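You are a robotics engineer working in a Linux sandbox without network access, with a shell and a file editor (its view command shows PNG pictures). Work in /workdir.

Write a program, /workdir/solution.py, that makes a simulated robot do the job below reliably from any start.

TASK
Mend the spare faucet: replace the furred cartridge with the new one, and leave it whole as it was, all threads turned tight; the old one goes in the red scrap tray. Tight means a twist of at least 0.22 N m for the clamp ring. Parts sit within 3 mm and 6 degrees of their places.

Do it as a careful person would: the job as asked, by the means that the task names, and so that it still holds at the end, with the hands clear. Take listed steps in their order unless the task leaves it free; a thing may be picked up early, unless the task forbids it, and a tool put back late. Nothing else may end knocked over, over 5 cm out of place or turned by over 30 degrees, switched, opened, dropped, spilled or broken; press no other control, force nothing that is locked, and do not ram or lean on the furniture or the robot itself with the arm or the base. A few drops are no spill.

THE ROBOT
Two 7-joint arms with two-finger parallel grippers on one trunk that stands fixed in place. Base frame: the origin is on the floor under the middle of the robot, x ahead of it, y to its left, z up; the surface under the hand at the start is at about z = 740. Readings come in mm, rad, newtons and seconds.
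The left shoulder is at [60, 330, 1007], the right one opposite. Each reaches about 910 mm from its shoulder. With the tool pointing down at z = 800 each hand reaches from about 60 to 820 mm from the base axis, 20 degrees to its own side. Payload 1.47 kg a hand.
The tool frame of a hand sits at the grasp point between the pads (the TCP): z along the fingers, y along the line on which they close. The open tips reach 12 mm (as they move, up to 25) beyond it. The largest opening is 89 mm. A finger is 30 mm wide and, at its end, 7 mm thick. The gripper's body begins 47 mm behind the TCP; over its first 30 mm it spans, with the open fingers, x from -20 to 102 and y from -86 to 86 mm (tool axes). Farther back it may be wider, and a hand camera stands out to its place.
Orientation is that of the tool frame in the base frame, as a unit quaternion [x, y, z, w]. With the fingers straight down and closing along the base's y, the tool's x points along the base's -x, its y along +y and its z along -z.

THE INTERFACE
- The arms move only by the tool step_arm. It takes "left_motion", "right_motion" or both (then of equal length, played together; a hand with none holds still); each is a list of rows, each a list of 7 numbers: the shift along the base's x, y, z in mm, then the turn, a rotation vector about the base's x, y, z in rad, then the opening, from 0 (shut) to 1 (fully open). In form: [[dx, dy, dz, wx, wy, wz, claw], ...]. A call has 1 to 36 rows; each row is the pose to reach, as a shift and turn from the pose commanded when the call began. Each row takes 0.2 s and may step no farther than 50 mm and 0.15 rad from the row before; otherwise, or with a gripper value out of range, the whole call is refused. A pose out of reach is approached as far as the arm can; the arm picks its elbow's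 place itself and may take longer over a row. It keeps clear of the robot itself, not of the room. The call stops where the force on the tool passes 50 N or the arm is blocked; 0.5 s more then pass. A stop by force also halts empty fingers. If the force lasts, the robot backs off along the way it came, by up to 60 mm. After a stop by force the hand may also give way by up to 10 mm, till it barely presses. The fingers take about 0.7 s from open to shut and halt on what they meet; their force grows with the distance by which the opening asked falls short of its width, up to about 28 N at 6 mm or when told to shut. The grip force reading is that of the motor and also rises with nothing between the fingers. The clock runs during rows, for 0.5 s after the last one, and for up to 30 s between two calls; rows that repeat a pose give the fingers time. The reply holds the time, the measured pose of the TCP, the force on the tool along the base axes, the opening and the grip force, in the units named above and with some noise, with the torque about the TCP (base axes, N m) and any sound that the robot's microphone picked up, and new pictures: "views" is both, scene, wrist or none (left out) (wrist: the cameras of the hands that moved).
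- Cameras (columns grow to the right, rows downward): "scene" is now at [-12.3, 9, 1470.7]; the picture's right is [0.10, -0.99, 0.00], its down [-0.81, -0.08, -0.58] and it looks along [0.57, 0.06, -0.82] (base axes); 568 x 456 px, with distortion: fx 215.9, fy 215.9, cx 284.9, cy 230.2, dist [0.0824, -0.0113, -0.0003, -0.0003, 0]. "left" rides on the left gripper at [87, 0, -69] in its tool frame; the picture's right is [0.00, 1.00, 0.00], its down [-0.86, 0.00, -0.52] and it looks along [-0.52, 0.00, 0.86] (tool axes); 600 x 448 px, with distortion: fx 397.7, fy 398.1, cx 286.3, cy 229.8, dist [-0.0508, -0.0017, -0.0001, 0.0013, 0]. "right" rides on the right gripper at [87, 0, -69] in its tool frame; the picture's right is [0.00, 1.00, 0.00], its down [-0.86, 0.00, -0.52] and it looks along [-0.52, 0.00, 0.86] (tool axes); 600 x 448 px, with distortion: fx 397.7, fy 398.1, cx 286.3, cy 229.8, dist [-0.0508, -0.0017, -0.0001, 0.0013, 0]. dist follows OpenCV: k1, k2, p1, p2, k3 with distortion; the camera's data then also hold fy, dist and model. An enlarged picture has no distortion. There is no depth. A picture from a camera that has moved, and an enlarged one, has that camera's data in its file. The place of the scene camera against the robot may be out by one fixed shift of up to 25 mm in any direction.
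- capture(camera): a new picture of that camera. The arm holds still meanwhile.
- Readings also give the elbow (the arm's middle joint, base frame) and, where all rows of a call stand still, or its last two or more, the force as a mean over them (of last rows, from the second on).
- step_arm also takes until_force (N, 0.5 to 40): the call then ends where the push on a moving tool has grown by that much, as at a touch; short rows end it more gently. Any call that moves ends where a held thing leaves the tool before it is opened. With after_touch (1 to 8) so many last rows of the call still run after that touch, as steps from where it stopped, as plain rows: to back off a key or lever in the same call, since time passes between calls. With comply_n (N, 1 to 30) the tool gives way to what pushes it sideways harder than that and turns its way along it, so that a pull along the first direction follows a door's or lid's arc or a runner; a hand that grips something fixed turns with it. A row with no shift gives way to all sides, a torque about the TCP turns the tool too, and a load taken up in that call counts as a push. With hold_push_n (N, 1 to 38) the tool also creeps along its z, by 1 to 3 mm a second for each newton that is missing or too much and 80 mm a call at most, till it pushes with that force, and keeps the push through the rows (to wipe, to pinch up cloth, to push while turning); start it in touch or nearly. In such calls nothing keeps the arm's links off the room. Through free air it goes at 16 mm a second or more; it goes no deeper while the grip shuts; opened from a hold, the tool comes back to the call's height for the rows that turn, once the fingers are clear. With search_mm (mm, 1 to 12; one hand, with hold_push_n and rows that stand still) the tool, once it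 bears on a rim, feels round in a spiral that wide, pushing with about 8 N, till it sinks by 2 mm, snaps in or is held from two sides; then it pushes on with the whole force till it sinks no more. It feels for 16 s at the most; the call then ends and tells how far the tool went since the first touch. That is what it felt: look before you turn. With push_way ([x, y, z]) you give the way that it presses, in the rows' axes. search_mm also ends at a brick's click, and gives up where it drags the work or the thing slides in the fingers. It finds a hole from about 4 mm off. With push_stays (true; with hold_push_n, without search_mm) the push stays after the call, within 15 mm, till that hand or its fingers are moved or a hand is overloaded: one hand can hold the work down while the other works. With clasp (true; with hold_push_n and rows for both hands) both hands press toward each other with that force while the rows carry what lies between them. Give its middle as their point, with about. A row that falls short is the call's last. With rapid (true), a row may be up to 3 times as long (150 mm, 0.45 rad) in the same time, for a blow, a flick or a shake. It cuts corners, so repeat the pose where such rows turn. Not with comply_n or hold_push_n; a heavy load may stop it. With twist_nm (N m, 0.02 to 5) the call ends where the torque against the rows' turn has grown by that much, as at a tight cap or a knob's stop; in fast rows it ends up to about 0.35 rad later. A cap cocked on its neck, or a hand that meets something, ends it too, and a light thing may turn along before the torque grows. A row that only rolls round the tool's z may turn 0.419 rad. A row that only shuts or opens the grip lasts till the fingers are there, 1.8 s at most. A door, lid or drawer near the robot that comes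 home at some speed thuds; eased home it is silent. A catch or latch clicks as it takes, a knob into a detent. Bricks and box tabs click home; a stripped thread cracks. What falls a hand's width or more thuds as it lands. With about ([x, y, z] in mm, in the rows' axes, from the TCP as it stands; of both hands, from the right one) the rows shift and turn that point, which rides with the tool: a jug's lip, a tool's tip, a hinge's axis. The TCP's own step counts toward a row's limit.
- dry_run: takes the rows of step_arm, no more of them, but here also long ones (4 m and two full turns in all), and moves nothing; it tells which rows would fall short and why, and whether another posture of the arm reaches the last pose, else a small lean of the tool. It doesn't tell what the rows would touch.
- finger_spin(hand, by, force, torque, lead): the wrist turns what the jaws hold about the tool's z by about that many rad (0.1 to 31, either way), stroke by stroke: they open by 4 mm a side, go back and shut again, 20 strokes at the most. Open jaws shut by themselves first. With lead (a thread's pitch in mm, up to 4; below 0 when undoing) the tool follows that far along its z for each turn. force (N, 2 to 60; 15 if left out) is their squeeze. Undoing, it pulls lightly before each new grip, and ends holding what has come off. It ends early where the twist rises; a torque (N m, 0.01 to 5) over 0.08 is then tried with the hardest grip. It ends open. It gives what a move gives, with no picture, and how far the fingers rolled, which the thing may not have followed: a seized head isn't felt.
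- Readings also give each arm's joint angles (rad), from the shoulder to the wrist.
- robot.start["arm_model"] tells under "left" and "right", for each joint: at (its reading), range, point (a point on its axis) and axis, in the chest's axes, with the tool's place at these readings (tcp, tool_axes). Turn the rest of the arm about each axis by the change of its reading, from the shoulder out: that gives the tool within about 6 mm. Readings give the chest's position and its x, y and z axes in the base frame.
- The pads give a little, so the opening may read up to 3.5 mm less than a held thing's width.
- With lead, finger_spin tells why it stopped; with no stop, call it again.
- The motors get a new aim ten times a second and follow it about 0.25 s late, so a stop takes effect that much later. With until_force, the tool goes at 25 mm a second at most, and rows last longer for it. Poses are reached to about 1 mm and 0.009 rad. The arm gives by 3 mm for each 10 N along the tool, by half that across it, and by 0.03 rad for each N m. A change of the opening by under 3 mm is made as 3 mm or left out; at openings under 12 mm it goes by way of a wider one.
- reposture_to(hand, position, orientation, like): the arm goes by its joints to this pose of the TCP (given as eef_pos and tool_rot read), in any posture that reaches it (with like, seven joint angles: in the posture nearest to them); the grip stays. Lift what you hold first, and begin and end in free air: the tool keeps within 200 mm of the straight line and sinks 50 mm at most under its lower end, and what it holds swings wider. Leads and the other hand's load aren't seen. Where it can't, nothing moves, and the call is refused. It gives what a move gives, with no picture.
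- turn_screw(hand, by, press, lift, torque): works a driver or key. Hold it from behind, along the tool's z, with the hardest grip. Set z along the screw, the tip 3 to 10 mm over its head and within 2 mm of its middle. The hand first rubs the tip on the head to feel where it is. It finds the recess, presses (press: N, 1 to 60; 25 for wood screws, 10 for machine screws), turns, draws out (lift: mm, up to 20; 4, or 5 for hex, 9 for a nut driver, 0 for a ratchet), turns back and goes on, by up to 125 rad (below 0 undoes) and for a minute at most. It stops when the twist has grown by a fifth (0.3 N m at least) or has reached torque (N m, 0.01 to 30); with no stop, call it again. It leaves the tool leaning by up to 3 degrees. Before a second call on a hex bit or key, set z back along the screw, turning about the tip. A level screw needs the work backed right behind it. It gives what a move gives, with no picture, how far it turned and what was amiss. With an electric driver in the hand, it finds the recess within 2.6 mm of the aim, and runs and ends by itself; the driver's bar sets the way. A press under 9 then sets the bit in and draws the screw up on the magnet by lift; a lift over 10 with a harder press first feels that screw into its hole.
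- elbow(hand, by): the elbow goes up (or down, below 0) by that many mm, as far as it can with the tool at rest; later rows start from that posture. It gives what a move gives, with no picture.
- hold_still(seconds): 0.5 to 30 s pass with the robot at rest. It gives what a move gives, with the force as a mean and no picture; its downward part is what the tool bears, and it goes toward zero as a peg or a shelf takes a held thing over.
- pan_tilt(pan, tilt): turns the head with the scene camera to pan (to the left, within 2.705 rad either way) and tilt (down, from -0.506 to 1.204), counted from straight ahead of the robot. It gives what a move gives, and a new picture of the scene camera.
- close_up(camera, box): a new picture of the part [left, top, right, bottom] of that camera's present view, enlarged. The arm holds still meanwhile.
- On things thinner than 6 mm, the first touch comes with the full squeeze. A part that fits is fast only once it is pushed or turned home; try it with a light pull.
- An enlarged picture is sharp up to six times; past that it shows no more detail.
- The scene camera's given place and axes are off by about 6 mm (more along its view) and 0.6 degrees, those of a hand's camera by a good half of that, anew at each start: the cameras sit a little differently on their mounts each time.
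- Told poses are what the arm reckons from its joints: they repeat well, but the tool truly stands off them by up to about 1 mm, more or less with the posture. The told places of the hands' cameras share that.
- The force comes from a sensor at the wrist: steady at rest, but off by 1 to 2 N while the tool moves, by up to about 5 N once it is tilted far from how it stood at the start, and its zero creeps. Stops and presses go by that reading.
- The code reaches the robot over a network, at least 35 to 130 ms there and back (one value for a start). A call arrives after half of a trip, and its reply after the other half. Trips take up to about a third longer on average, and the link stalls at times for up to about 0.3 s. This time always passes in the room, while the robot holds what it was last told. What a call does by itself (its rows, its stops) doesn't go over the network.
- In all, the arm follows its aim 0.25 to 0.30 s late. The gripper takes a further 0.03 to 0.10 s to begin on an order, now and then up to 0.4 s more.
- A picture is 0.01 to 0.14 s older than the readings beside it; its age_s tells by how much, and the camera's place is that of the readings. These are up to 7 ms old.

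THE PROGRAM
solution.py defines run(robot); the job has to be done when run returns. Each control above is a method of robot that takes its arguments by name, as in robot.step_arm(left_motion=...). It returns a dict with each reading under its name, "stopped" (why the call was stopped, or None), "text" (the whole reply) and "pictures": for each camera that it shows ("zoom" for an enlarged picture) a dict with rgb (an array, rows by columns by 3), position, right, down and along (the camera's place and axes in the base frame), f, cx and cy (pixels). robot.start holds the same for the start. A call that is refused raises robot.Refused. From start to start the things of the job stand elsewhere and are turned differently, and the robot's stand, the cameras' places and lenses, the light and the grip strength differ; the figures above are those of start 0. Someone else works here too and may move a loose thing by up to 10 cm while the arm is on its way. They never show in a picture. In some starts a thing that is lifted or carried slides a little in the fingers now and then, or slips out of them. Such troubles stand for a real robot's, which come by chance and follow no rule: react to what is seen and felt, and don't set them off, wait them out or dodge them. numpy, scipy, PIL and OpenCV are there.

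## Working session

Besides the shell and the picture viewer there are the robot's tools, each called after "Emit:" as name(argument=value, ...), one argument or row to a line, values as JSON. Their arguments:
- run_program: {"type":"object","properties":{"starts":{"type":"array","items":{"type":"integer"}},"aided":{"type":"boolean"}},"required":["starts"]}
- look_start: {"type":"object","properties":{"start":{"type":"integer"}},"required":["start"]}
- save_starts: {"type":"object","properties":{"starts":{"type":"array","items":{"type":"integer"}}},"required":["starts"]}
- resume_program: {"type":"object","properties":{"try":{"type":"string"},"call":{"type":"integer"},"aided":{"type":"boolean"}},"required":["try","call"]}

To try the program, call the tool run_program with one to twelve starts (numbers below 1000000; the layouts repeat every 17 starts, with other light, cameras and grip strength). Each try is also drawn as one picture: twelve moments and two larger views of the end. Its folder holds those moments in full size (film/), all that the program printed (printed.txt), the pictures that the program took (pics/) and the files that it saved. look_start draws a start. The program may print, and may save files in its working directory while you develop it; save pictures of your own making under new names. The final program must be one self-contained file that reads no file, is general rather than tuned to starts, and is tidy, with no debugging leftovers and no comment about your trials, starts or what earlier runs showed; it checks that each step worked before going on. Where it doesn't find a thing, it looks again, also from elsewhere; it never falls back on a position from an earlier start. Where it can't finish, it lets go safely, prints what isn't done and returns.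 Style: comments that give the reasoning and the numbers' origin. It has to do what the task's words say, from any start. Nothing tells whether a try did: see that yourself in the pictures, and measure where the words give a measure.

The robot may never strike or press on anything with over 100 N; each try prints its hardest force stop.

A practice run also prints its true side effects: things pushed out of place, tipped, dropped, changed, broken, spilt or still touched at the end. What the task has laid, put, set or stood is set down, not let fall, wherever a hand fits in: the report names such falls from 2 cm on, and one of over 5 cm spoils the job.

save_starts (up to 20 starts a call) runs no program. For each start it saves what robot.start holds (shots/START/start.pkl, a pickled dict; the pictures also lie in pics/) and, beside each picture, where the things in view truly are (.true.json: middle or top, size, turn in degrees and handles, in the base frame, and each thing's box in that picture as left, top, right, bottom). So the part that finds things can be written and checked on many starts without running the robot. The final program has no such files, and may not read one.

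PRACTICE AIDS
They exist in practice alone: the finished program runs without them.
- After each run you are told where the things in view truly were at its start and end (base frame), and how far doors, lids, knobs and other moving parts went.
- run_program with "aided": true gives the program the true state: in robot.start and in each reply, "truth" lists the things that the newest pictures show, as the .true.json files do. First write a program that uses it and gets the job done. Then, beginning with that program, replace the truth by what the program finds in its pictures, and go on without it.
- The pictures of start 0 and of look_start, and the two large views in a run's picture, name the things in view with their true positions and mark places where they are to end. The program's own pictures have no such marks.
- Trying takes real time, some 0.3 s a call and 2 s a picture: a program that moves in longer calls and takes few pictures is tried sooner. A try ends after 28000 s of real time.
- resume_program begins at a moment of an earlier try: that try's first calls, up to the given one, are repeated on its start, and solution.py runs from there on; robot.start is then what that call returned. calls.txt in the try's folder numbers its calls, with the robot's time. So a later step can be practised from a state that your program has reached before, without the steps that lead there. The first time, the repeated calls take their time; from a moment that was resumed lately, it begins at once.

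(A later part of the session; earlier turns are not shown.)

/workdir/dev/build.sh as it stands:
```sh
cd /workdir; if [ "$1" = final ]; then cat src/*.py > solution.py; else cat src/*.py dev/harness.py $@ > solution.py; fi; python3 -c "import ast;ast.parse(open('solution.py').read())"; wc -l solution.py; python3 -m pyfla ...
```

```bash
cd /workdir; cat src/f_bench.py src/g_work.py
```

```text
# ------------------------------------------------------------------------------------------- table

CELL = 2  # mm
CELLS = grid(np.arange(150, 1050, CELL), np.arange(-800, 800, CELL), [0]).reshape(450, 800, 3)  # all within reach


def cells_of(points):
    index = ((points[..., :2] - CELLS[0, 0, :2]) / CELL + 0.5).astype(int).clip(0, np.subtract(CELLS.shape[:2], 1))
    return index[..., 0], index[..., 1]


def room(mask):
    """For each cell of a mask, the distance to the nearest one outside it."""
    return CELL * cv2.distanceTransform(mask.astype(np.uint8), cv2.DIST_L2, 5).clip(0, 1e4)


def patches(mask):
    """The connected parts of a mask, the largest first."""
    count, labels, stats, _ = cv2.connectedComponentsWithStats(mask.astype(np.uint8))
    return [labels == k for k in sorted(range(1, count), key=lambda k: -stats[k, cv2.CC_STAT_AREA])[:8]]


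class Bench:
    """The table from above, as the scene camera shows it."""

    def __init__(self, link):
        self.link = link
        self.level = 740.0        # roughly, until it has been touched
        self.shift = np.zeros(3)  # by which things appear displaced in the scene camera
        self.first = None         # the picture that later ones are compared with
        self.free = self.table = np.zeros(CELLS.shape[:2], bool)

    def look(self, anchor=None):
        """Takes a new picture. On an anchor, a thing that a hand has just seen, the camera's error is measured."""
        self.view = View(self.link("pan_tilt", pan=0.0, tilt=0.95)["pictures"]["scene"])
        if anchor:
            across = spread(-48, 48, 3)  # 25 mm of fixed shift, and the mount's play seen from 0.9 m
            for seen in peaks(self.view, anchor.shape, [anchor.pose], grid(across, across, [0]), 3, 1):
                self.shift, self.first = seen.p - anchor.pose.p, None
        self.rgb = self.view.sample(self.view.rgb, CELLS + self.level * Z + self.shift)
        self.first = self.rgb if self.first is None else self.first
        self.chart()

    def chart(self):
        """The free top is made of large areas without edges, and the table is their hull."""
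        shade = np.log(cv2.GaussianBlur(self.rgb.astype(np.float32), (0, 0), 2) + 15)
        slope = np.hypot(*np.gradient(shade, CELL, axis=(0, 1))).max(axis=2)
        # The limit is a step of 9 % under that blur. Areas are larger than a tray and don't connect through chinks.
        areas = [area for area in patches(room(slope < 0.009) > 14) if area.sum() * CELL ** 2 > 200 ** 2]
        if not areas:
            raise Setback("no table is in sight")
        ahead = apart(CELLS, (600, 0)) < 400
        tone = np.median(shade[max(areas, key=lambda area: area[ahead].sum())])
        self.free = room(~np.any([area for area in areas if abs(np.median(shade[area]) - tone) < 0.4], axis=0)) < 20
        hull = cv2.convexHull(cv2.findNonZero(self.free.astype(np.uint8)))
        self.table = cv2.fillConvexPoly(np.zeros(self.free.shape, np.uint8), hull, 1) > 0

    def places(self, mask, step):
        """Points of the table top within a mask, about a step apart."""
        every = slice(None, None, round(step / CELL))
        return CELLS[every, every][(mask & self.table)[every, every]] + self.level * Z

    def poses_of(self, shape, yaws):
        """Where a large thing may stand, the likeliest place first."""
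        middle = np.array([650, 0, self.level])
        shifts = self.places(room(self.free) < 20, 8) + self.shift - middle
        near = grid(spread(-8, 8, 2), spread(-8, 8, 2), [0])
        rough = peaks(self.view, shape, [Pose(middle, turn(yaw * Z)) for yaw in yaws], shifts, 8, 4)
        rough.sort(key=lambda pose: -scan(self.view, shape, pose, near, 2.5).max())
        return [pose.moved(-self.shift) for pose in rough]

    def hints(self, thing):
        """Where the picture suggests a thing: the faucet by its lines, others by their colour or by a change."""
        if isinstance(thing, Faucet):
            return [pose.p for pose in self.poses_of(thing.shape, spread(-np.pi, np.pi, 4 * DEG))]
        change = cv2.GaussianBlur(cv2.absdiff(self.rgb, self.first).max(axis=2), (0, 0), 3)
        mask = change > 0.15 * np.median(self.rgb[self.free]) if thing.hue is None else coloured(self.rgb, thing.hue)
        return [CELLS[patch].mean(axis=0) + self.level * Z for patch in patches(room(mask & self.table) > 4)]


# ---------------------------------------------------------------------------------------- handling

CLEAR = 20    # mm kept round and under a travelling hand and its part
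SPARE = 22    # by which the fingers open wider than a part
LIFTED = 205  # height of the TCP over the table at which an empty hand clears the whole faucet


def headroom(cloud, pose, relief):
    points = pose(cloud)
    return (points[:, 2] - relief[cells_of(points)]).min()


class Handler:
    """Finds, takes, carries and sets down things on the table round the faucet."""

    def __init__(self, robot):
        self.link = Link(robot)
        self.left, self.right = self.hands = Hand(self.link, "left"), Hand(self.link, "right")
        self.bench = Bench(self.link)
        self.faucet = Faucet("faucet", BODY)
        self.leaflet = Thing("leaflet", LEAFLET)
        self.things = [self.faucet, self.leaflet]
        self.setbacks = 0  # in the present step
        self.random = np.random.default_rng(0)

    def whim(self, count=None):
        """A random cost, so that after a setback the same choice isn't made again."""
        return self.random.uniform(0, 40 * self.setbacks, count)

    def other(self, hand):
        return self.right if hand is self.left else self.left

    # ---- moving

    def relief(self, margin, without=None, clutter=0):
        """Heights of the known things, grown by a margin; other things on the table count as so high."""
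        heights = np.where(self.bench.free, 0, clutter).astype(np.float32) + np.float32(self.bench.level)
        for thing in self.things:
            if thing.pose and thing is not without:
                points = thing.pose(thing.shape.cloud)
                np.maximum.at(heights, cells_of(points), points[:, 2])
        return cv2.dilate(heights, cv2.getStructuringElement(cv2.MORPH_ELLIPSE, (2 * (margin // CELL) + 1,) * 2))

    def travel(self, hand, goal):
        """Up, across and down to a pose, or to as low over it as is clear. Parts are carried low."""
        if goal is not hand.home:
            self.go_home(self.other(hand))
        relief, cloud = self.relief(CLEAR, clutter=30), hand.cloud(hand.opening)  # the trays are at most 30 high
        if hand.part:
            cloud = np.vstack([cloud, hand.held(hand.part.shape.cloud)])

        def lowest(pose):
            return pose.p[2] + CLEAR - headroom(cloud, pose, relief)

        start = hand.pose
        cruise = max(map(lowest, [start] + hand.path(goal, 15)))
        if not hand.part and apart(start.p, goal.p) > 60:  # the faucet may not stand where it was seen
            cruise = max(cruise, self.bench.level + LIFTED)
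        over, end = (goal.at_height(max(goal.p[2], z)) for z in (cruise, lowest(goal)))
        if start.p[2] < cruise - 2:
            hand.move(start.at_height(cruise), 10 if hand.part else 25)
        hand.move(over, 22 if hand.part else 40)
        if end.p[2] < over.p[2] - 2:
            if not hand.part:
                hand.move(end, 25)
            elif hand.move(end, 5, until_force=5):
                raise Setback(f"something is in the way under the {hand.part.name}")

    def go_home(self, *hands):
        for hand in hands:
            if apart(hand.pose.p, hand.home.p) > 20:
                self.travel(hand, hand.home)
                hand.straighten()

    def hover(self, hand, pose):
        """Brings an open hand, or one with a part, as near to a pose as it can, to look from there."""
        if not hand.part and hand.claw < 1:
            self.travel(hand, hand.pose)
            hand.open(89)
        self.travel(hand, hand.drawn_in(pose))

    def view_table(self, anchor=None):
        self.go_home(*self.hands)
        self.bench.look(anchor)
        poses = self.bench.poses_of(LEAFLET, spread(-40, 40, 2.5) * DEG)  # it faces the reader
        self.leaflet.pose = poses[0] if poses else None

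    # ---- finding

    def look(self, hand, thing, point, radius):
        """A picture for finding a thing in, with all else that is known to be there noted."""
        view = hand.look(point, radius)
        for other in self.things:
            pose = hand.pose @ hand.held if other is hand.part else other.pose
            if pose and other is not thing:
                view.hide(pose(other.shape.cloud))
        return view

    def sight(self, view, thing, pose, side, depth, lean=0):
        """Measures a thing from a rough pose, which may be out by so much across and along the view, and in lean."""
        shape, ground = thing.shape, self.bench.level
        if not isinstance(thing, Part):
            return settle(view, shape, [pose], side, depth, Z)
        middle, R = pose(shape.middle), thing.levelled(pose.R)
        flat, ray = Pose(middle - R @ shape.middle, R), middle - view.camera.p
        height = flat(shape.cloud)[:, 2].min() - ground
        # Most often a part lies flat, and on the table. The less a fit is free, the less reflections can mislead it.
        fits = [(0, settle(view, shape, thing.tipped(pose, lean, 8), side, depth, AXES)),
                (1, settle(view, shape, [flat], side, depth, Z))]
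        if height < 25:
            fits.append((1.5, settle(view, shape, [flat.moved(-ray * height / ray[2])], side + 2, 0, Z)))
        return max(((favour + seen.weight - max(ground - 2 - seen.pose(shape.cloud)[:, 2].min(), 0), seen)
                    for favour, seen in fits), key=lambda judged: judged[0])[1]

    def may_lie(self, hand, thing, pose):
        """Nothing lies in the table, in another thing, or behind the leaflet, whose print can suggest anything."""
        points = pose(thing.shape.cloud[::5])
        x, y, _ = self.leaflet.pose.inverse(pose(thing.shape.middle)) if self.leaflet.pose else -X
        sunk = sum(other.shape.contains(other.pose.inverse(points)).mean()
                   for other in self.things if other.pose and other is not thing)
        return points[:, 2].min() > self.bench.level - 20 - hand.doubt and sunk < 0.25 and (x < -10 or abs(y) > 220)

    def nearer(self, hand, point):
        """This hand, unless it can't reach down to a point and the other is free to do better."""
        other = self.other(hand)
        low = np.r_[point[:2], self.bench.level + 100]
        return other if not hand.part and hand.overreach(low) > max(other.overreach(low), 0) else hand

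    def confirm(self, thing, hand):
        """Measures a thing from close by. Tells whether it is at rest about where it was expected."""
        hand = self.nearer(hand, thing.pose.p)
        focus, radius = thing.focus
        for heading in (hand.usual, -hand.usual):  # from one side it may be hidden, or melt into its ground
            point = np.r_[thing.pose(focus)[:2], thing.pose(thing.shape.cloud)[:, 2].max() + max(60, 0.85 * radius)]
            # The camera stands behind the TCP and looks forward: from 35 mm farther on it sees under a held part.
            self.hover(hand, Pose(point + 35 * bool(hand.part) * level(heading), facing(heading)))
            for _ in range(4):  # until it is seen twice in the same place
                before, thing.spot = thing.pose, thing.pose(thing.shape.middle)
                view = self.look(hand, thing, before(focus), radius + hand.doubt)
                sighting = self.sight(view, thing, before, 8 + hand.doubt, 6 + hand.doubt)
                if not thing.is_in(view, sighting) or not self.may_lie(hand, thing, sighting.pose):
                    break
                thing.pose = sighting.pose
                if np.linalg.norm(thing.pose(focus) - before(focus)) < max(3, radius / 20):
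                    return True
        thing.pose = None
        return False

    def guesses(self, view, thing, spot):
        """Rough poses of a thing within 130 mm of a spot: the best for each way of lying, and on the faucet."""
        shape, pitch = thing.shape, max(4, thing.shape.radius / 18)
        leaning = [turn(angle * DEG * Y) for angle in (30, 60, 120, 150)] if shape.round else []  # against something
        for rest in [*thing.rests, *leaning]:
            poses = thing.turned(thing.resting(rest, spot), pitch)
            found = peaks(view, shape, poses, disc(130, pitch), pitch, 20)
            yield from [pose for pose in found if thing.has_colour(view, pose)][:3 if shape.round else 6]
        if isinstance(thing, Part) and apart(spot, self.faucet.pose.p) < 130:
            seat = self.faucet.pose.moved(thing.seat * Z)
            heights = spread(0, self.faucet.shape.cloud[:, 2].max() + 4 - thing.seat, 4)
            upright = [seat] if shape.round else [seat.moved(spin=a * Z) for a in spread(0, 2 * np.pi, 4 * DEG)]
            yield from peaks(view, shape, upright, disc(6, 3, heights), 3, 3)
            if shape.round:  # it may hang askew on the stem or stick in the bore's mouth
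                yield from peaks(view, shape, thing.tipped(seat, 60, 12), disc(27, 3, heights), 3, 6)

    def search(self, thing, hand, spot, heading):
        """Looks round a spot from above, and then at the likeliest places there enlarged."""
        hand = self.nearer(hand, spot)
        spot = np.r_[spot[:2], self.bench.level]
        # From this height the middle of the picture lies 75 mm ahead of the TCP, and the fingers hide its far corners.
        height = LIFTED + 80 * isinstance(thing, Faucet)
        self.hover(hand, Pose(spot + height * Z - 25 * level(hand.usual + heading), facing(hand.usual + heading)))
        shape, wide = thing.shape, self.look(hand, thing, spot, 300)
        rough = [self.sight(wide, thing, pose, 4, 14) for pose in self.guesses(wide, thing, spot)]
        rough = [sighting.pose for sighting in sorted(rough, key=lambda s: -s.weight)
                 if sighting.weight > 0.5 and self.may_lie(hand, thing, sighting.pose)]
        for _ in range(3):
            if not rough:
                break
            place = rough[0](shape.middle)
            view = self.look(hand, thing, place, shape.radius + 25)
            best = max((self.sight(view, thing, pose, 4, 12, lean=16)
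                        for pose in rough if apart(pose(shape.middle), place) < 30), key=lambda s: s.weight)
            if thing.is_in(view, best) and self.may_lie(hand, thing, best.pose):
                thing.pose = best.pose
                return True
            rough = [pose for pose in rough if apart(pose(shape.middle), place) >= 30]
        return False

    def lookouts(self, thing):
        """Spots and headings to search at: where it was, where the scene camera points, then all the table."""
        if thing.spot is not None:
            yield from ((thing.spot, heading) for heading in (0, np.pi))
            if not any(hand.part for hand in self.hands):
                self.view_table()
        for spot in self.bench.hints(thing)[:4]:
            if not any(other.pose and apart(other.pose(other.shape.middle), spot) < 25 for other in self.things):
                yield spot, 0
        spots = self.bench.places(np.min([hand.overreach(CELLS + self.bench.level * Z) for hand in self.hands], 0) < 0, 150)
        last = spots.mean(axis=0) if thing.spot is None else thing.spot
        for spot in sorted(spots, key=lambda spot: apart(spot, last)):
            yield spot, np.pi * (self.setbacks % 2)

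    def find(self, thing, hand):
        """Makes sure where a thing is, with this hand if it reaches."""
        if thing.pose and self.confirm(thing, hand):
            return
        if isinstance(thing, Part):  # it may have fallen on the faucet, or have been moved with it
            self.find(self.faucet, self.right)
        for spot, heading in self.lookouts(thing):
            if self.search(thing, hand, spot, heading) and self.confirm(thing, hand):
                return
        raise Setback(f"the {thing.name} is nowhere to be seen")

    def measure(self, hand):
        """Finds how the part sits in the fingers, where it may have slid and tipped. Tells whether it was seen."""
        part, tool = hand.part, hand.pose
        pose = tool @ hand.held
        view = self.look(hand, part, pose(part.shape.middle), part.shape.radius + 20)
        pads = hand.held.inverse(15 * Z)
        poses = [pose.moved(spin=tool.R @ (0, tip, roll), about=pads) for tip in spread(-24, 24, 4) * DEG
                 for roll in ([0] if part.shape.round else spread(-9, 9, 3) * DEG)]
        shifts = grid(spread(-12, 12, 2), (-1, 1), spread(-6, 22, 2)) @ tool.R.T
        guesses = [pose] + peaks(view, part.shape, poses, shifts, 2, 5)
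        best = max((settle(view, part.shape, [guess], 2, 3, AXES) for guess in guesses), key=lambda s: s.weight)
        if part.is_in(view, best):
            hand.held = tool.inverse @ best.pose
        return part.is_in(view, best)

    # ---- taking and setting down

    def grip(self, hand, part):
        """Shuts the fingers on a part that has just been found, by the best grasp that there is room for."""
        relief, choices = self.relief(3, without=part), []
        for pose, width, cost in part.grasps(hand.usual):
            for spare in (SPARE, SPARE / 2) if hand.reaches(pose) else ():
                lack = max(2 - headroom(hand.cloud(width + SPARE / 2, width + spare), pose, relief), 0)
                if lack < 5:
                    choices.append((cost + 15 * lack - 4 * spare + self.whim(), pose.moved(lack * Z), width, spare))
        if not choices:
            raise Setback(f"there is no room for the fingers at the {part.name}")
        _, pose, width, hand.spare = min(choices, key=lambda choice: choice[0])
        self.travel(hand, pose)
        hand.open(width + hand.spare)
        if hand.feel(pose):  # a low rim beside the part still leaves enough of it between the fingers
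            if hand.pose.p[2] > pose.p[2] + 8:
                raise Setback(f"the fingers met something on the way to the {part.name}")
            hand.move(hand.pose.moved(3 * Z))
        hand.grip(width)

    def lift(self, hand, part):
        """Lifts a gripped part straight up; the snaps let go at about 10 N."""
        hand.part, hand.held = part, hand.pose.inverse @ part.pose
        pose, part.pose = part.pose, None
        if hand.move(hand.pose.moved(20 * Z), 4, until_force=25):
            hand.part, part.pose = None, pose
            raise Setback(f"the {part.name} doesn't come up")

    def free_spot(self, hand, R):
        """Where to park the held part with these axes: near the faucet, far from the edge, with room to take it."""
        bench, relief = self.bench, self.relief(CELL) - self.bench.level
        spots = bench.places(bench.free, 10)
        foot = hand.part.resting(R, np.zeros(3))(hand.part.shape.cloud[::50])
        gap = room(bench.free & (relief < 1))[cells_of(spots[:, None] + foot)].min(axis=1)
        # Open fingers take up 35 mm beside a part; from 50 mm up, the hand sweeps 125 mm round it.
        lack = np.maximum(45 - gap, 0) + np.maximum(135 - room(relief < 50)[cells_of(spots)], 0)
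        lack += sum(np.maximum(each.overreach(spots + LIFTED * Z), 0) for each in self.hands)
        costs = 4 * lack + np.maximum(170 - room(bench.table)[cells_of(spots)], 0) + self.whim(len(spots))
        return spots[np.argmin(costs + 0.4 * apart(spots, self.faucet.spot))]

    def axes_to_rest(self, hand, aim):
        """The held part's axes in the nearest way of resting, turned to that aim if it has one."""
        R = hand.part.levelled(facing(hand.usual) @ hand.held.R)
        return R if hand.part.aim(R) is None else turn((aim - hand.part.aim(R)) * Z) @ R

    def bring(self, hand, place):
        """Carries the part over place(), the pose it is to have, and measures it there.

        Returns the tool's pose for that place, and whether the part was seen in the fingers.
        """
        self.travel(hand, place() @ hand.held.inverse)
        seen = self.measure(hand)
        goal = place() @ hand.held.inverse
        self.travel(hand, goal)
        return goal, seen

    def release(self, hand):
        part = hand.part
        part.pose = hand.pose @ hand.held
        hand.open(hand.opening + hand.spare)
        hand.move(hand.pose.moved(30 * Z), 10)

    def set_down(self, hand, spot=None):
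        """Sets the part down on a spot, or on a free one, turned so that the right hand can take it again."""
        part, aim = hand.part, self.right.usual
        spot = self.free_spot(hand, self.axes_to_rest(hand, aim)) if spot is None else spot
        goal, seen = self.bring(hand, lambda: part.resting(self.axes_to_rest(hand, aim), spot))
        if not hand.feel(goal.moved(-8 * Z)) or hand.pose.p[2] > goal.p[2] + (5 if seen else 25):
            raise Setback(f"the {part.name} didn't touch down where it should")
        self.release(hand)

    def hand_over(self):
        """Passes the right hand's part to the left, which takes it as if it stood upright, if there is a way."""
        giver, taker, part = self.right, self.left, self.right.part
        self.travel(giver, giver.pose)
        self.measure(giver)
        meeting = (450, 40, self.bench.level + 285)  # both arms reach it with the fingers level, over all else
        around = cKDTree(giver.held.inverse(giver.cloud(giver.opening, giver.opening + SPARE)))
        plans = []
        for heading in spread(0, 2 * np.pi, 15 * DEG) if part.shape.round else (0, np.pi):
            grasp = part.grasp(heading)
            gap = around.query(grasp(taker.cloud(part.width, part.width + SPARE)))[0].min()
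            for roll in spread(0, 2 * np.pi, 15 * DEG):
                lying = Pose(meeting, turn(-np.pi / 2 * X) @ facing(roll) @ grasp.R.T)
                offer = lying @ giver.held.inverse
                strain = max(giver.strain(offer), taker.strain(lying @ grasp))
                if gap > 3 and strain < 2.8 and offer.R[:, 2] @ (0, 1, -1) > 0.85:  # it points left or down
                    plans.append((max(strain, 2) - 0.05 * min(gap, 10) + self.whim() / 200, offer, grasp))
        if not plans:
            return False
        _, offer, grasp = min(plans, key=lambda plan: plan[0])
        self.travel(giver, offer)
        self.measure(giver)
        goal = giver.pose @ giver.held @ grasp
        taker.spare = SPARE
        taker.open(part.width + SPARE)
        taker.move(goal @ Pose(-70 * Z), 30)
        if taker.feel(goal):
            raise Setback(f"the left hand met something on the way to the {part.name}")
        taker.grip(part.width)
        held = taker.pose.inverse @ giver.pose @ giver.held
        giver.open(giver.opening + SPARE)
        taker.part, taker.held = part, held
        giver.back_off()
        return True

    def regroup(self):
        """After a setback: frees the hands, parks what they hold, and looks at the table afresh."""
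        for hand in sorted(self.hands, key=lambda hand: bool(hand.part)):
            if not hand.part and hand.claw == 0:
                hand.open(hand.opening + SPARE / 2)
            if apart(hand.pose.p, hand.home.p) > 20:
                hand.back_off()
            if hand.part:
                self.set_down(hand)
        self.view_table()
```

```bash
cd /workdir; cat src/h_job.py; echo ------; cat dev/harness.py; echo -----; cat dev/inj.py; echo ----; cat dev/x4.py; cat dev/last.sh; cat dev/ed.py
```

```text
# ----------------------------------------------------------------------------------------- the job

class Repair(Handler):
    def __init__(self, robot):
        super().__init__(robot)
        # Seats and resting heights were measured by touch. The cartridge is held by its neck, over the bore's rim.
        cartridge = dict(shape=CARTRIDGE, rests=(ON_FOOT, ON_SIDE), width=25, tips=38, seat=66,
                         handles=[(0, 0, 17), (0, 0, 4), (0, 0, 53)])
        any_way = (ON_FOOT, ON_TOP, ON_SIDE)
        self.old = Part("furred cartridge", hue=BRASS, **cartridge)
        self.new = Part("new cartridge", hue=BLUE, **cartridge)
        self.ring = Part("clamp ring", RING, BRASS, any_way, width=47, seat=90, proud=4, pitch=1.5,
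                         handles=[(0, 0, 8)])
        self.dome = Part("dome cover", DOME, None, any_way, width=54, seat=88, proud=1.5, press=31,
                         handles=[(0, 0, 10)])
        self.lever = Part("lever", LEVER, None, LEVER_RESTS, width=38, seat=124, proud=1, press=0,
                          handles=[(56, 0, 22), (0, 0, 14), (38, 0, 22), (76, 0, 22)])
        self.tray = Thing("scrap tray", TRAY, RED)
        self.things += [self.old, self.new, self.ring, self.dome, self.lever, self.tray]
        self.faucet.build([self.old, self.ring, self.dome, self.lever])

    def steps(self):
        parts = (self.lever, self.dome, self.ring)
        return ([("find the faucet", self.survey),
                 ("find the scrap tray", partial(self.find, self.tray, self.left)),
                 ("find the new cartridge", partial(self.find, self.new, self.right))]
                + [(f"take off the {part.name}", partial(self.take_off, part)) for part in (*parts, self.old)]
                + [("put the furred cartridge in the scrap tray", self.scrap)]
                + [(f"fit the {part.name}", partial(self.mount, part)) for part in (self.new, *parts[::-1])]
                + [("see that the furred cartridge is still in the tray", self.scrap),
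                   ("take the hands away", partial(self.go_home, *self.hands))])

    def insist(self, step):
        """Every step begins by looking at how things stand, so after a setback it can simply be begun again."""
        for self.setbacks in range(7):
            try:
                if self.setbacks:
                    self.link("hold_still", seconds=2)  # what has fallen comes to rest
                    self.regroup()
                step()
                return True
            except (Setback, ValueError, cv2.error) as setback:  # a useless picture may leave nothing to compute with
                print("Setback:", setback)
        return False

    def let_go(self):
        """Leaves the hands empty and clear; if no place is found for a part, it is set down where it is."""
        if not self.insist(self.regroup):
            for hand in self.hands:
                with suppress(Setback):
                    if hand.part:
                        hand.feel(hand.pose.at_height(self.bench.level))
                    hand.open(hand.opening + SPARE)
                    hand.back_off()

    # ---- getting to know the place

    def survey(self):
        self.view_table()
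        self.find(self.faucet, self.right)
        self.touch_table()
        self.calibrate_right()
        self.find(self.faucet, self.right)
        self.calibrate_left()
        self.view_table(anchor=self.faucet)

    def touch_table(self):
        hand, bench = self.right, self.bench
        spots = bench.places(bench.free, 10)
        gaps = np.minimum(room(bench.free), room(self.relief(CELL) < bench.level + 50) - 70)[cells_of(spots)]
        spot = spots[np.argmax(np.minimum(gaps, 80) - np.maximum(hand.overreach(spots) + 50, 0)
                               - 0.05 * apart(spots, self.faucet.spot) + self.whim(len(spots)))]
        goal = Pose(spot + tip_reach(0) * Z, facing(hand.usual))
        self.travel(hand, goal.moved(30 * Z))
        hand.open(0)
        if not hand.feel(goal.moved(-25 * Z)):
            raise Setback("the table isn't where it was expected")
        # The arm gives by 0.3 mm for each newton.
        bench.level = hand.pose.p[2] - tip_reach(0) + 0.3 * hand.reading("ft_force")[2]
        self.faucet.pose = self.faucet.pose.at_height(bench.level)

    def sight_lever(self, hand, pose):
        """The lever on the faucet, as an uncalibrated camera sees it from this pose of the hand."""
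        self.hover(hand, pose)
        lever = self.faucet.pose.moved(self.lever.seat * Z)
        view = hand.look(lever(LEVER.middle), 65)
        sighting = settle(view, LEVER, [lever], 2 * hand.doubt, hand.doubt + 4, Z)
        if not self.lever.is_in(view, sighting):
            raise Setback("the lever isn't on the faucet where it was seen")
        return view, sighting.pose

    def calibrate_right(self):
        """Views from opposite sides show the camera's shift, views from near and far its turn."""
        hand, top = self.right, self.faucet.pose(self.faucet.shape.cloud[:, 2].max() * Z)
        views = [(0, (0, 0, 60)), (0, (50, 20, 150)), (np.pi, (-40, 25, 150)), (np.pi, (0, 0, 60))]
        seen = [self.sight_lever(hand, Pose(top + shift, facing(hand.usual + about))) for about, shift in views]
        correction, misfit = camera_correction(*zip(*seen), self.bench.level + self.lever.seat)
        if misfit > 0.7:  # three times the usual
            raise Setback("the views of the lever don't agree")
        hand.correction, hand.doubt = correction, 0

    def calibrate_left(self):
        """The left hand needs less precision; one look at the lever, whose place is now known, will do."""
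        hand, lever = self.left, self.faucet.pose((self.lever.seat * Z))
        view, seen = self.sight_lever(hand, Pose(lever + (-20, 90, 100), facing(-hand.usual)))
        hand.correction, hand.doubt = hand.correction.moved((lever - seen.p) @ view.told.R), 0

    # ---- taking apart

    def regrip(self, ring, centre, wrist):
        """Takes the ring afresh, about its axis, with the last joint at this angle."""
        hand = self.right
        hand.open(ring.width + 17)
        hand.spin(hand.wrist - wrist)
        hand.move(Pose(centre, facing(hand.heading)))
        hand.grip(ring.width)

    def unscrew(self, ring):
        """Turns the gripped ring in strokes over the wrist's range until a light pull lifts it."""
        hand, centre, rise = self.right, self.right.pose.p, ring.pitch * 4.9 / (2 * np.pi)
        for _ in range(7):  # the thread has about three turns, which take four strokes
            self.regrip(ring, centre, 2.4)
            if hand.spin(4.9, rise, 0.3, twist_nm=0.9):
                raise Setback("the clamp ring doesn't turn")
            centre = centre + rise * Z
            if not hand.move(hand.pose.moved(8 * Z), 1, until_force=5):
                ring.pose = Pose(hand.pose.p - ring.grasp().p, ring.pose.R)
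                return
        raise Setback("the clamp ring doesn't come off")

    def take(self, hand, part):
        """Finds a part and takes it up, with this hand if it reaches. Returns the hand that has it."""
        self.find(part, hand)
        hand = self.nearer(hand, part.pose(part.shape.middle))
        self.grip(hand, part)
        if part.pitch and self.faucet.seats(part):
            self.unscrew(part)
        self.lift(hand, part)
        return hand

    def take_off(self, part):
        if part in self.faucet.parts:
            self.find(self.faucet, self.right)
            self.faucet.build(self.faucet.parts[:-1])
            part.pose = self.faucet.pose.moved(part.seat * Z)
        self.set_down(self.take(self.right, part))

    def fetch(self, hand, part, suits):
        """Ends with the part in this hand in a way that suits; each round that doesn't leaves it better placed."""
        for _ in range(5):
            holder = self.take(hand, part)
            if holder is hand and suits():
                return
            if holder is hand and (hand.pose @ hand.held).tilt > np.pi / 4 and self.hand_over():
                holder = self.left
            self.set_down(holder)
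        raise Setback(f"no good hold was found on the {part.name}")

    def scrapped(self):
        """Looks whether the furred cartridge is in the tray, clear of its walls' tops."""
        self.find(self.tray, self.left)
        self.find(self.old, self.left)
        x, y, z = self.tray.pose.inverse(self.old.pose(CARTRIDGE.cloud)).T
        return abs(x.mean()) < 60 and abs(y.mean()) < 70 and z.min() < 10

    def scrap(self):
        if not self.scrapped():
            self.fetch(self.left, self.old, lambda: True)
            self.set_down(self.left, self.tray.pose(4 * Z))
            if not self.scrapped():
                raise Setback("the furred cartridge isn't in the tray")

    # ---- building up

    def holds_well(self):
        """Whether the right hand has its part about in the grasp by which it is mounted."""
        hand = self.right
        grasp = hand.held.inverse
        straight = hand.part.shape.round or abs(attitude(grasp.R)[0]) < 20 * DEG
        return straight and grasp.R[2, 2] < -np.cos(12 * DEG) and apart(grasp(15 * Z), (0, 0)) < 8

    def insert(self, part):
        """Lowers the held part onto its seat and lets go of it."""
        hand, faucet = self.right, self.faucet
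        self.travel(hand, hand.pose)
        self.find(faucet, hand)
        seat = faucet.pose((part.seat + part.proud) * Z)
        goal, seen = self.bring(hand, lambda: Pose(seat, self.axes_to_rest(hand, faucet.pose.yaw)))
        if not seen or not self.holds_well():
            raise Setback(f"the {part.name} has shifted in the fingers")
        self.link.snapped = False
        if not hand.feel(goal.moved(-6 * Z)):
            raise Setback(f"the {part.name} met no seat")
        # Heights are seen to 2 mm. The clearances are 0.5 to 1.5 mm, and a rim holds a part up by 5 mm or more.
        if hand.pose.p[2] > goal.p[2] + 3.5:
            hand.play(np.zeros((3, 6)), hold_push_n=8, search_mm=3, push_way=[0, 0, -1])
        if hand.pose.p[2] > goal.p[2] + 3.5:
            raise Setback(f"the {part.name} doesn't go down to its seat")
        part.pose = hand.pose @ hand.held
        hand.open(part.width + SPARE)

    def tighten(self, ring):
        """Screws the ring down until the twist rises, then by small steps to well over the 0.22 N m asked for."""
        hand = self.right
        centre = self.faucet.pose((ring.seat + ring.proud) * Z) + ring.grasp().p
        drop = ring.pitch * 4.4 / (2 * np.pi)
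        for stroke in range(9):
            self.regrip(ring, centre - min(stroke * drop, ring.proud - 1) * Z, -2.4)
            if hand.spin(-4.4, -drop - 1, 0.2, twist_nm=0.15):  # 1 mm more presses it into the thread with 3 N
                firm = 0
                for _ in range(12):
                    hand.spin(-0.04)
                    firm += hand.reading("torque")[2] > 0.38  # a reading is good to 0.1, so two are wanted
                    if firm == 2:
                        hand.open(ring.width + 17)
                        return
        raise Setback("the clamp ring doesn't get tight")

    def press(self, part):
        """Presses a part home with the finger tips on its top, as it would slide through a grip."""
        hand = self.right
        top = part.seat + part.proud + part.shape.cloud[:, 2].max()
        goal = Pose(self.faucet.pose((top + tip_reach(part.press)) * Z), facing(hand.heading))
        hand.move(goal.moved(8 * Z), 10)
        hand.open(part.press)
        if not hand.feel(goal.moved(-8 * Z)):
            raise Setback(f"the {part.name} isn't there to be pressed")
        for force in (26, 32):  # push fits take up to 24 N
            if not self.link.snapped:
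                hand.play(np.zeros((10, 6)), hold_push_n=force)
        hand.back_off()
        if not self.link.snapped:
            raise Setback(f"the {part.name} wasn't heard to snap on")

    def inspect(self, part):
        """Checks a part against its seat, with some margin to the 6 degrees that are allowed."""
        part.pose = seat = self.faucet.pose.moved(part.seat * Z)
        self.find(part, self.right)
        off = seat.inverse @ part.pose
        if np.linalg.norm(off.p) > 3 or off.tilt > 5 * DEG or not part.shape.round and abs(off.yaw) > 3.5 * DEG:
            raise Setback(f"the {part.name} doesn't sit right")

    def mount(self, part):
        self.fetch(self.right, part, self.holds_well)
        self.insert(part)
        if part.pitch:
            self.tighten(part)
        if part.press is not None:
            self.press(part)
        self.inspect(part)
        self.faucet.build(self.faucet.parts + [part])


def run(robot):
    repair = Repair(robot)
    steps = repair.steps()
    while steps and repair.insist(steps[0][1]):
        del steps[0]
    if steps:
        repair.let_go()
        print("Not done:", "; ".join(name for name, _ in steps))
------


# ================================================================== development harness (not in the final file)
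import pickle as _pk, time as _tm, traceback as _tb, builtins as _bi
np.set_printoptions(precision=1, suppress=True, linewidth=200)
_log = open('log.txt', 'w'); _T = {}; _D = []; _R = [None]
_N = {'lever': 'faucet lever', 'faucet': 'spare faucet'}
def _p(*a):
    t = _R[0].link.now['time'] if _R[0] else 0
    _log.write(f'[{t:.0f}] ' + ' '.join(str(x) for x in a) + '\n'); _log.flush()
def print(*a):
    _p('***', *a); _bi.print(*a)
_call = Link.__call__
def _lc(self, control, **k):
    r = _call(self, control, **k)
    for t in r.get('truth', []) or []: _T[t['name']] = t
    h = [l for l in r['text'].split('\n') if l.startswith('heard') or 'reach' in l or 'search' in l.lower()]
    if h: _p('   ', control, h)
    if r.get('stopped') and 'until_force' not in k and 'twist_nm' not in k: _p('   STOP', r['stopped'][:150])
    return r
Link.__call__ = _lc
def _err(thing, pose):
    t = _T.get(_N.get(thing.name, thing.name))
    if not t or pose is None: return ''
    if 'centre' not in t: return f"err {pose(4 * Z) - t['top']} yaw {(pose.yaw / DEG - t['yaw'] + 90) % 180 - 90:.1f}"
    m = np.array([35, 0, 50.]) if thing.name == 'faucet' else thing.shape.middle
    s = f"err {pose(m) - t['centre']} tilt {pose.tilt / DEG:.1f}/{t['tilt']}"
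    return s + ('' if thing.shape.round else f" yaw {wrap(pose.yaw - t['yaw'] * DEG) / DEG:.1f}")
_Q = []
_isin = Thing.is_in
def _ii(self, view, s):
    r = _isin(self, view, s); _Q.append(f'{s.quality:.2f}/{s.count}' + ('' if r else f'!c{view.share_of(self.hue, self.shape, s.pose):.2f}')); return r
Thing.is_in = _ii
def _wrap(cls, name, after):
    f = getattr(cls, name)
    def g(self, *a, **k):
        t0 = _tm.process_time(); n = len(_Q)
        r = f(self, *a, **k)
        _p(name, after(self, r, *a, **k), *_Q[n:], f'cpu {_tm.process_time() - t0:.1f}'); del _Q[n:]
        return r
    setattr(cls, name, g)
_wrap(Handler, 'confirm', lambda s, r, th, h: f'{th.name} {r} {th.pose.p if th.pose else ""} {_err(th, th.pose)} q {np.round(h.reading("joint angles")[:3], 1)}')
_wrap(Handler, 'search', lambda s, r, th, h, sp, hd: f'{th.name} at {sp[:2]} {hd:.0f} {r} {_err(th, th.pose)}')
_wrap(Handler, 'measure', lambda s, r, h: f'{h.part.name} {r} tcp-in-part {h.held.inverse.p} lean {180 - h.held.tilt / DEG:.1f} {_err(h.part, h.pose @ h.held)}')
_wrap(Handler, 'grip', lambda s, r, h, p: f'{h.side} {p.name} at {h.pose.p} hd {h.heading / DEG:.0f} lean {180 - h.pose.tilt / DEG:.0f} w {h.opening} spare {h.spare}')
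_wrap(Handler, 'set_down', lambda s, r, h, sp=None: f'{h.side} at {h.pose.p}')
_wrap(Handler, 'hand_over', lambda s, r: f'{r}')
_wrap(Repair, 'touch_table', lambda s, r: f'{s.bench.level:.2f} at {s.right.pose.p} F {s.right.reading("ft_force")}')
_wrap(Repair, 'calibrate_right', lambda s, r: f'{s.right.correction.p}')
_wrap(Repair, 'calibrate_left', lambda s, r: f'{s.left.correction.p}')
_wrap(Repair, 'unscrew', lambda s, r, p: f'{s.right.pose.p}')
_wrap(Repair, 'insert', lambda s, r, p: f'{p.name} off seat {s.faucet.pose.inverse(p.pose.p) - p.seat * Z}')
_wrap(Repair, 'tighten', lambda s, r, p: f'wrist {s.right.wrist}')
_wrap(Repair, 'press', lambda s, r, p: f'{p.name} {s.right.pose.p}')
def _insp(s, r, p):
    o = s.faucet.pose.moved(p.seat * Z).inverse @ p.pose
    return f'{p.name} off {o.p} tilt {o.tilt / DEG:.1f} yaw {o.yaw / DEG:.1f}'
_wrap(Repair, 'inspect', _insp)
_look = Handler.look
def _lk(self, hand, thing, point, radius):
    v = _look(self, hand, thing, point, radius)
    import sys
    _D.append(dict(tag=sys._getframe(1).f_code.co_name, name=thing.name, t=self.link.now['time'], side=hand.side, w=hand.opening,
                   tool=(hand.pose.p, hand.pose.R), corr=(hand.correction.p, hand.correction.R), depth=v.depth.astype(np.float16), point=point,
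                   prior=(lambda p: p and (p.p, p.R))(hand.pose @ hand.held if thing is hand.part else thing.pose), truth=dict(_T),
                   faucet=self.faucet.pose and (self.faucet.pose.p, self.faucet.pose.R), parts=[p.name for p in self.faucet.parts],
                   pic=dict(position=v.told.p, right=v.told.R[:, 0], down=v.told.R[:, 1], along=v.told.R[:, 2], f=v.f[0], fy=v.f[1], cx=v.centre[0], cy=v.centre[1],
                            rgb=cv2.imencode('.png', v.rgb)[1].tobytes())))
    return v
Handler.look = _lk
_init = Repair.__init__
def _ri(self, robot):
    _init(self, robot); _R[0] = self
Repair.__init__ = _ri
_run = run
def run(robot):
    try:
        (globals().get('experiment') or _run)(robot)
    except Exception:
        _p('EXC', _tb.format_exc()); _bi.print('EXC', _tb.format_exc()[-300:])
    _p('END cpu', _tm.process_time())
    _pk.dump(_D, open('data.pkl', 'wb'))


# ---- state at each setback, for resume_program
import os as _os
_S = []
def _pp(p): return p and (p.p, p.R)
def _state(j, step):
    return dict(t=j.link.now['time'], step=step, start=_T0[0], level=j.bench.level, shift=j.bench.shift, first=j.bench.first, free=j.bench.free, table=j.bench.table,
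                parts=[p.name for p in j.faucet.parts], things={t.name: (_pp(t.pose), t.spot) for t in j.things}, setbacks=j.setbacks,
                hands={h.side: (_pp(h.correction), h.doubt, h.claw, h.spare, h.part and h.part.name, _pp(h.held)) for h in j.hands})
_T0 = [None]; _STEP = [0]
_insist = Repair.insist
def _ins(self, step):
    if _T0[0] is None: _T0[0] = {k: v for k, v in self.link.robot.start.items() if k != 'truth'}
    r = _insist(self, step); _STEP[0] += 1
    return r
Repair.insist = _ins
_print = print
def print(*a):
    _print(*a)
    if a[0] == 'Setback:':
        _S.append(_state(_R[0], _STEP[0])); _pk.dump(_S, open('state.pkl', 'wb'))
        _SAME.append(str(a[1]))
        if 'nowhere' in _SAME[-1] or _SAME[-3:] == [_SAME[-1]] * 3 and 'INJ' not in _SAME[-1]: raise KeyError('dev stop')
_SAME = []
def _restore(robot, run, t):
    s = min(_pk.load(open(f'/workdir/runs/{run}/state.pkl', 'rb')), key=lambda s: abs(s['t'] - t))
    class Fake: start = s['start']
    j = Repair(Fake); j.link.robot, j.link.now = robot, robot.start; _T0[0] = s['start']; _STEP[0] = s['step']
    N = {t.name: t for t in j.things}; P = lambda p: p and Pose(*p)
    j.faucet.build([N[n] for n in s['parts']])
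    for n, (p, spot) in s['things'].items(): N[n].pose, N[n].spot = P(p), spot
    for h in j.hands:
        c, h.doubt, h.claw, h.spare, n, held = s['hands'][h.side]; h.correction, h.part, h.held = P(c), n and N[n], P(held)
    b = j.bench; b.level, b.shift, b.first, b.free, b.table = (s[k] for k in ('level', 'shift', 'first', 'free', 'table'))
    return j, s
def _go_on(j, s, count=99):
    j.insist(j.regroup); _STEP[0] = s['step']
    for name, step in j.steps()[s['step']:s['step'] + count]:
        if not j.insist(step): return _p('FAILED', name)
_lookouts = Handler.lookouts
def _lo(self, thing):
    import itertools
    return itertools.islice(_lookouts(self, thing), 9)
Handler.lookouts = _lo
-----


# ---- development only: lets parts fall in mid-carry, to practise the recovery
_play = Hand.play
_rng = [None]; _drops = {}
def _inj(self, steps, **options):
    steps = np.array(steps, float)
    if _rng[0] is None: _rng[0] = np.random.default_rng(int(abs(self.link.robot.start['right_eef_pos'][0]) * 1000) + SEED)
    g = _rng[0]
    part = self.part
    if part and not options and np.linalg.norm(steps[-1, :3]) > 30 and sum(_drops.values()) < MAXD and _drops.get(part.name, 0) < 2 and part.name in WHICH and g.random() < PROB:
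        k = int(g.integers(0, len(steps)))
        rows = [[*map(float, s), self.claw if i < k else min((self.opening + 14) / 89, 1)] for i, s in enumerate(steps[:k + 2])]
        self.link('step_arm', **{self.side + '_motion': rows})
        self.link('step_arm', **{self.side + '_motion': [[0, 0, 0, 0, 0, 0, 0.0]] * 3})
        _drops[part.name] = _drops.get(part.name, 0) + 1
        if self.opening < 2:
            self.part = None; part.spot = (self.pose @ self.held)(part.shape.middle)
            raise Setback(f"INJECTED drop of the {part.name} at {self.pose.p}")
        _p('injection caught it again'); return False
    return _play(self, steps, **options)
Hand.play = _inj
SEED, MAXD, PROB = 1, 6, 0.25
WHICH = ('lever', 'dome cover', 'clamp ring', 'furred cartridge', 'new cartridge')
----


def experiment(robot):
    j, s = _restore(robot, '031_start2', 872)
    j.lever.pose = None; j.lever.spot = np.array([530, 130, 760.])
    j.view_table(anchor=j.faucet); j.find(j.tray, j.left)
    _go_on(j, s, 1)
    j.insist(partial(j.mount, j.lever)); j.go_home(*j.hands)
d=$(ls -d /workdir/runs/* | tail -1); echo $d; cat $d/log.txt | cut -c1-${1:-300}; ls $d/pics | grep png | tr '\n' ' '; tail -1 $d/calls.txt
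def edit(name, *pairs):
    p='/workdir/src/'+name+'.py' if '/' not in name else name; s=open(p).read()
    for a,b in zip(pairs[::2],pairs[1::2]):
        assert s.count(a)==1,(s.count(a),a)
        s=s.replace(a,b)
    open(p,'w').write(s)
```

```bash
cd /workdir; bash dev/build.sh; ls runs | tail -8
```

```text
1599 solution.py
028_start22
029_start22
030_start22
031_start2
031_start3
032_start2
033_start2
034_start2
```

Emit:
run_program(
  starts=[13,9],
  aided=true,
)

```text
start 13: the program ran to its end; ended at 605 s after 331 calls; force stops 0; side effects: none; picture: runs/035_start13/film.png
truly, at the start (base frame, mm): spare faucet middle [677.0, -117.0, 790.0], turned -89.0 degrees; new cartridge middle [567.0, -294.0, 783.0], turned -87.0 degrees; dome cover middle [677.0, -82.0, 844.0], turned -89.0 degrees; faucet lever middle [677.0, -115.0, 878.0], turned -89.0 degrees; scrap tray top [682.0, 264.0, 744.0], turned -90.0 degrees
truly, at the end (base frame, mm): spare faucet middle [677.0, -117.0, 790.0], turned -89.0 degrees; new cartridge middle [677.0, -82.0, 845.0], turned -81.0 degrees; dome cover middle [677.0, -82.0, 844.0], turned -84.0 degrees; faucet lever middle [677.0, -115.0, 878.0], turned -90.0 degrees; furred cartridge middle [683.0, 263.0, 783.0], turned -82.0 degrees; scrap tray top [682.0, 264.0, 744.0], turned -90.0 degrees; white parts tray middle [579.0, -333.0, 747.0], turned -87.0 degrees

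start 9: the program ran to its end; ended at 599 s after 330 calls; force stops 0; side effects: none; picture: runs/035_start9/film.png
truly, at the start (base frame, mm): spare faucet middle [662.0, -97.0, 790.0], turned -89.0 degrees; new cartridge middle [689.0, -342.0, 783.0], turned -93.0 degrees; dome cover middle [662.0, -62.0, 844.0], turned -89.0 degrees; faucet lever middle [662.0, -95.0, 878.0], turned -89.0 degrees; scrap tray top [630.0, 257.0, 744.0], turned -84.0 degrees; red scrap tray middle [630.0, 257.0, 755.0], turned -84.0 degrees
truly, at the end (base frame, mm): spare faucet middle [662.0, -97.0, 790.0], turned -89.0 degrees; dome cover middle [662.0, -62.0, 844.0], turned -90.0 degrees; faucet lever middle [663.0, -95.0, 878.0], turned -89.0 degrees; furred cartridge middle [630.0, 259.0, 783.0], turned -89.0 degrees; scrap tray top [630.0, 257.0, 744.0], turned -84.0 degrees
```

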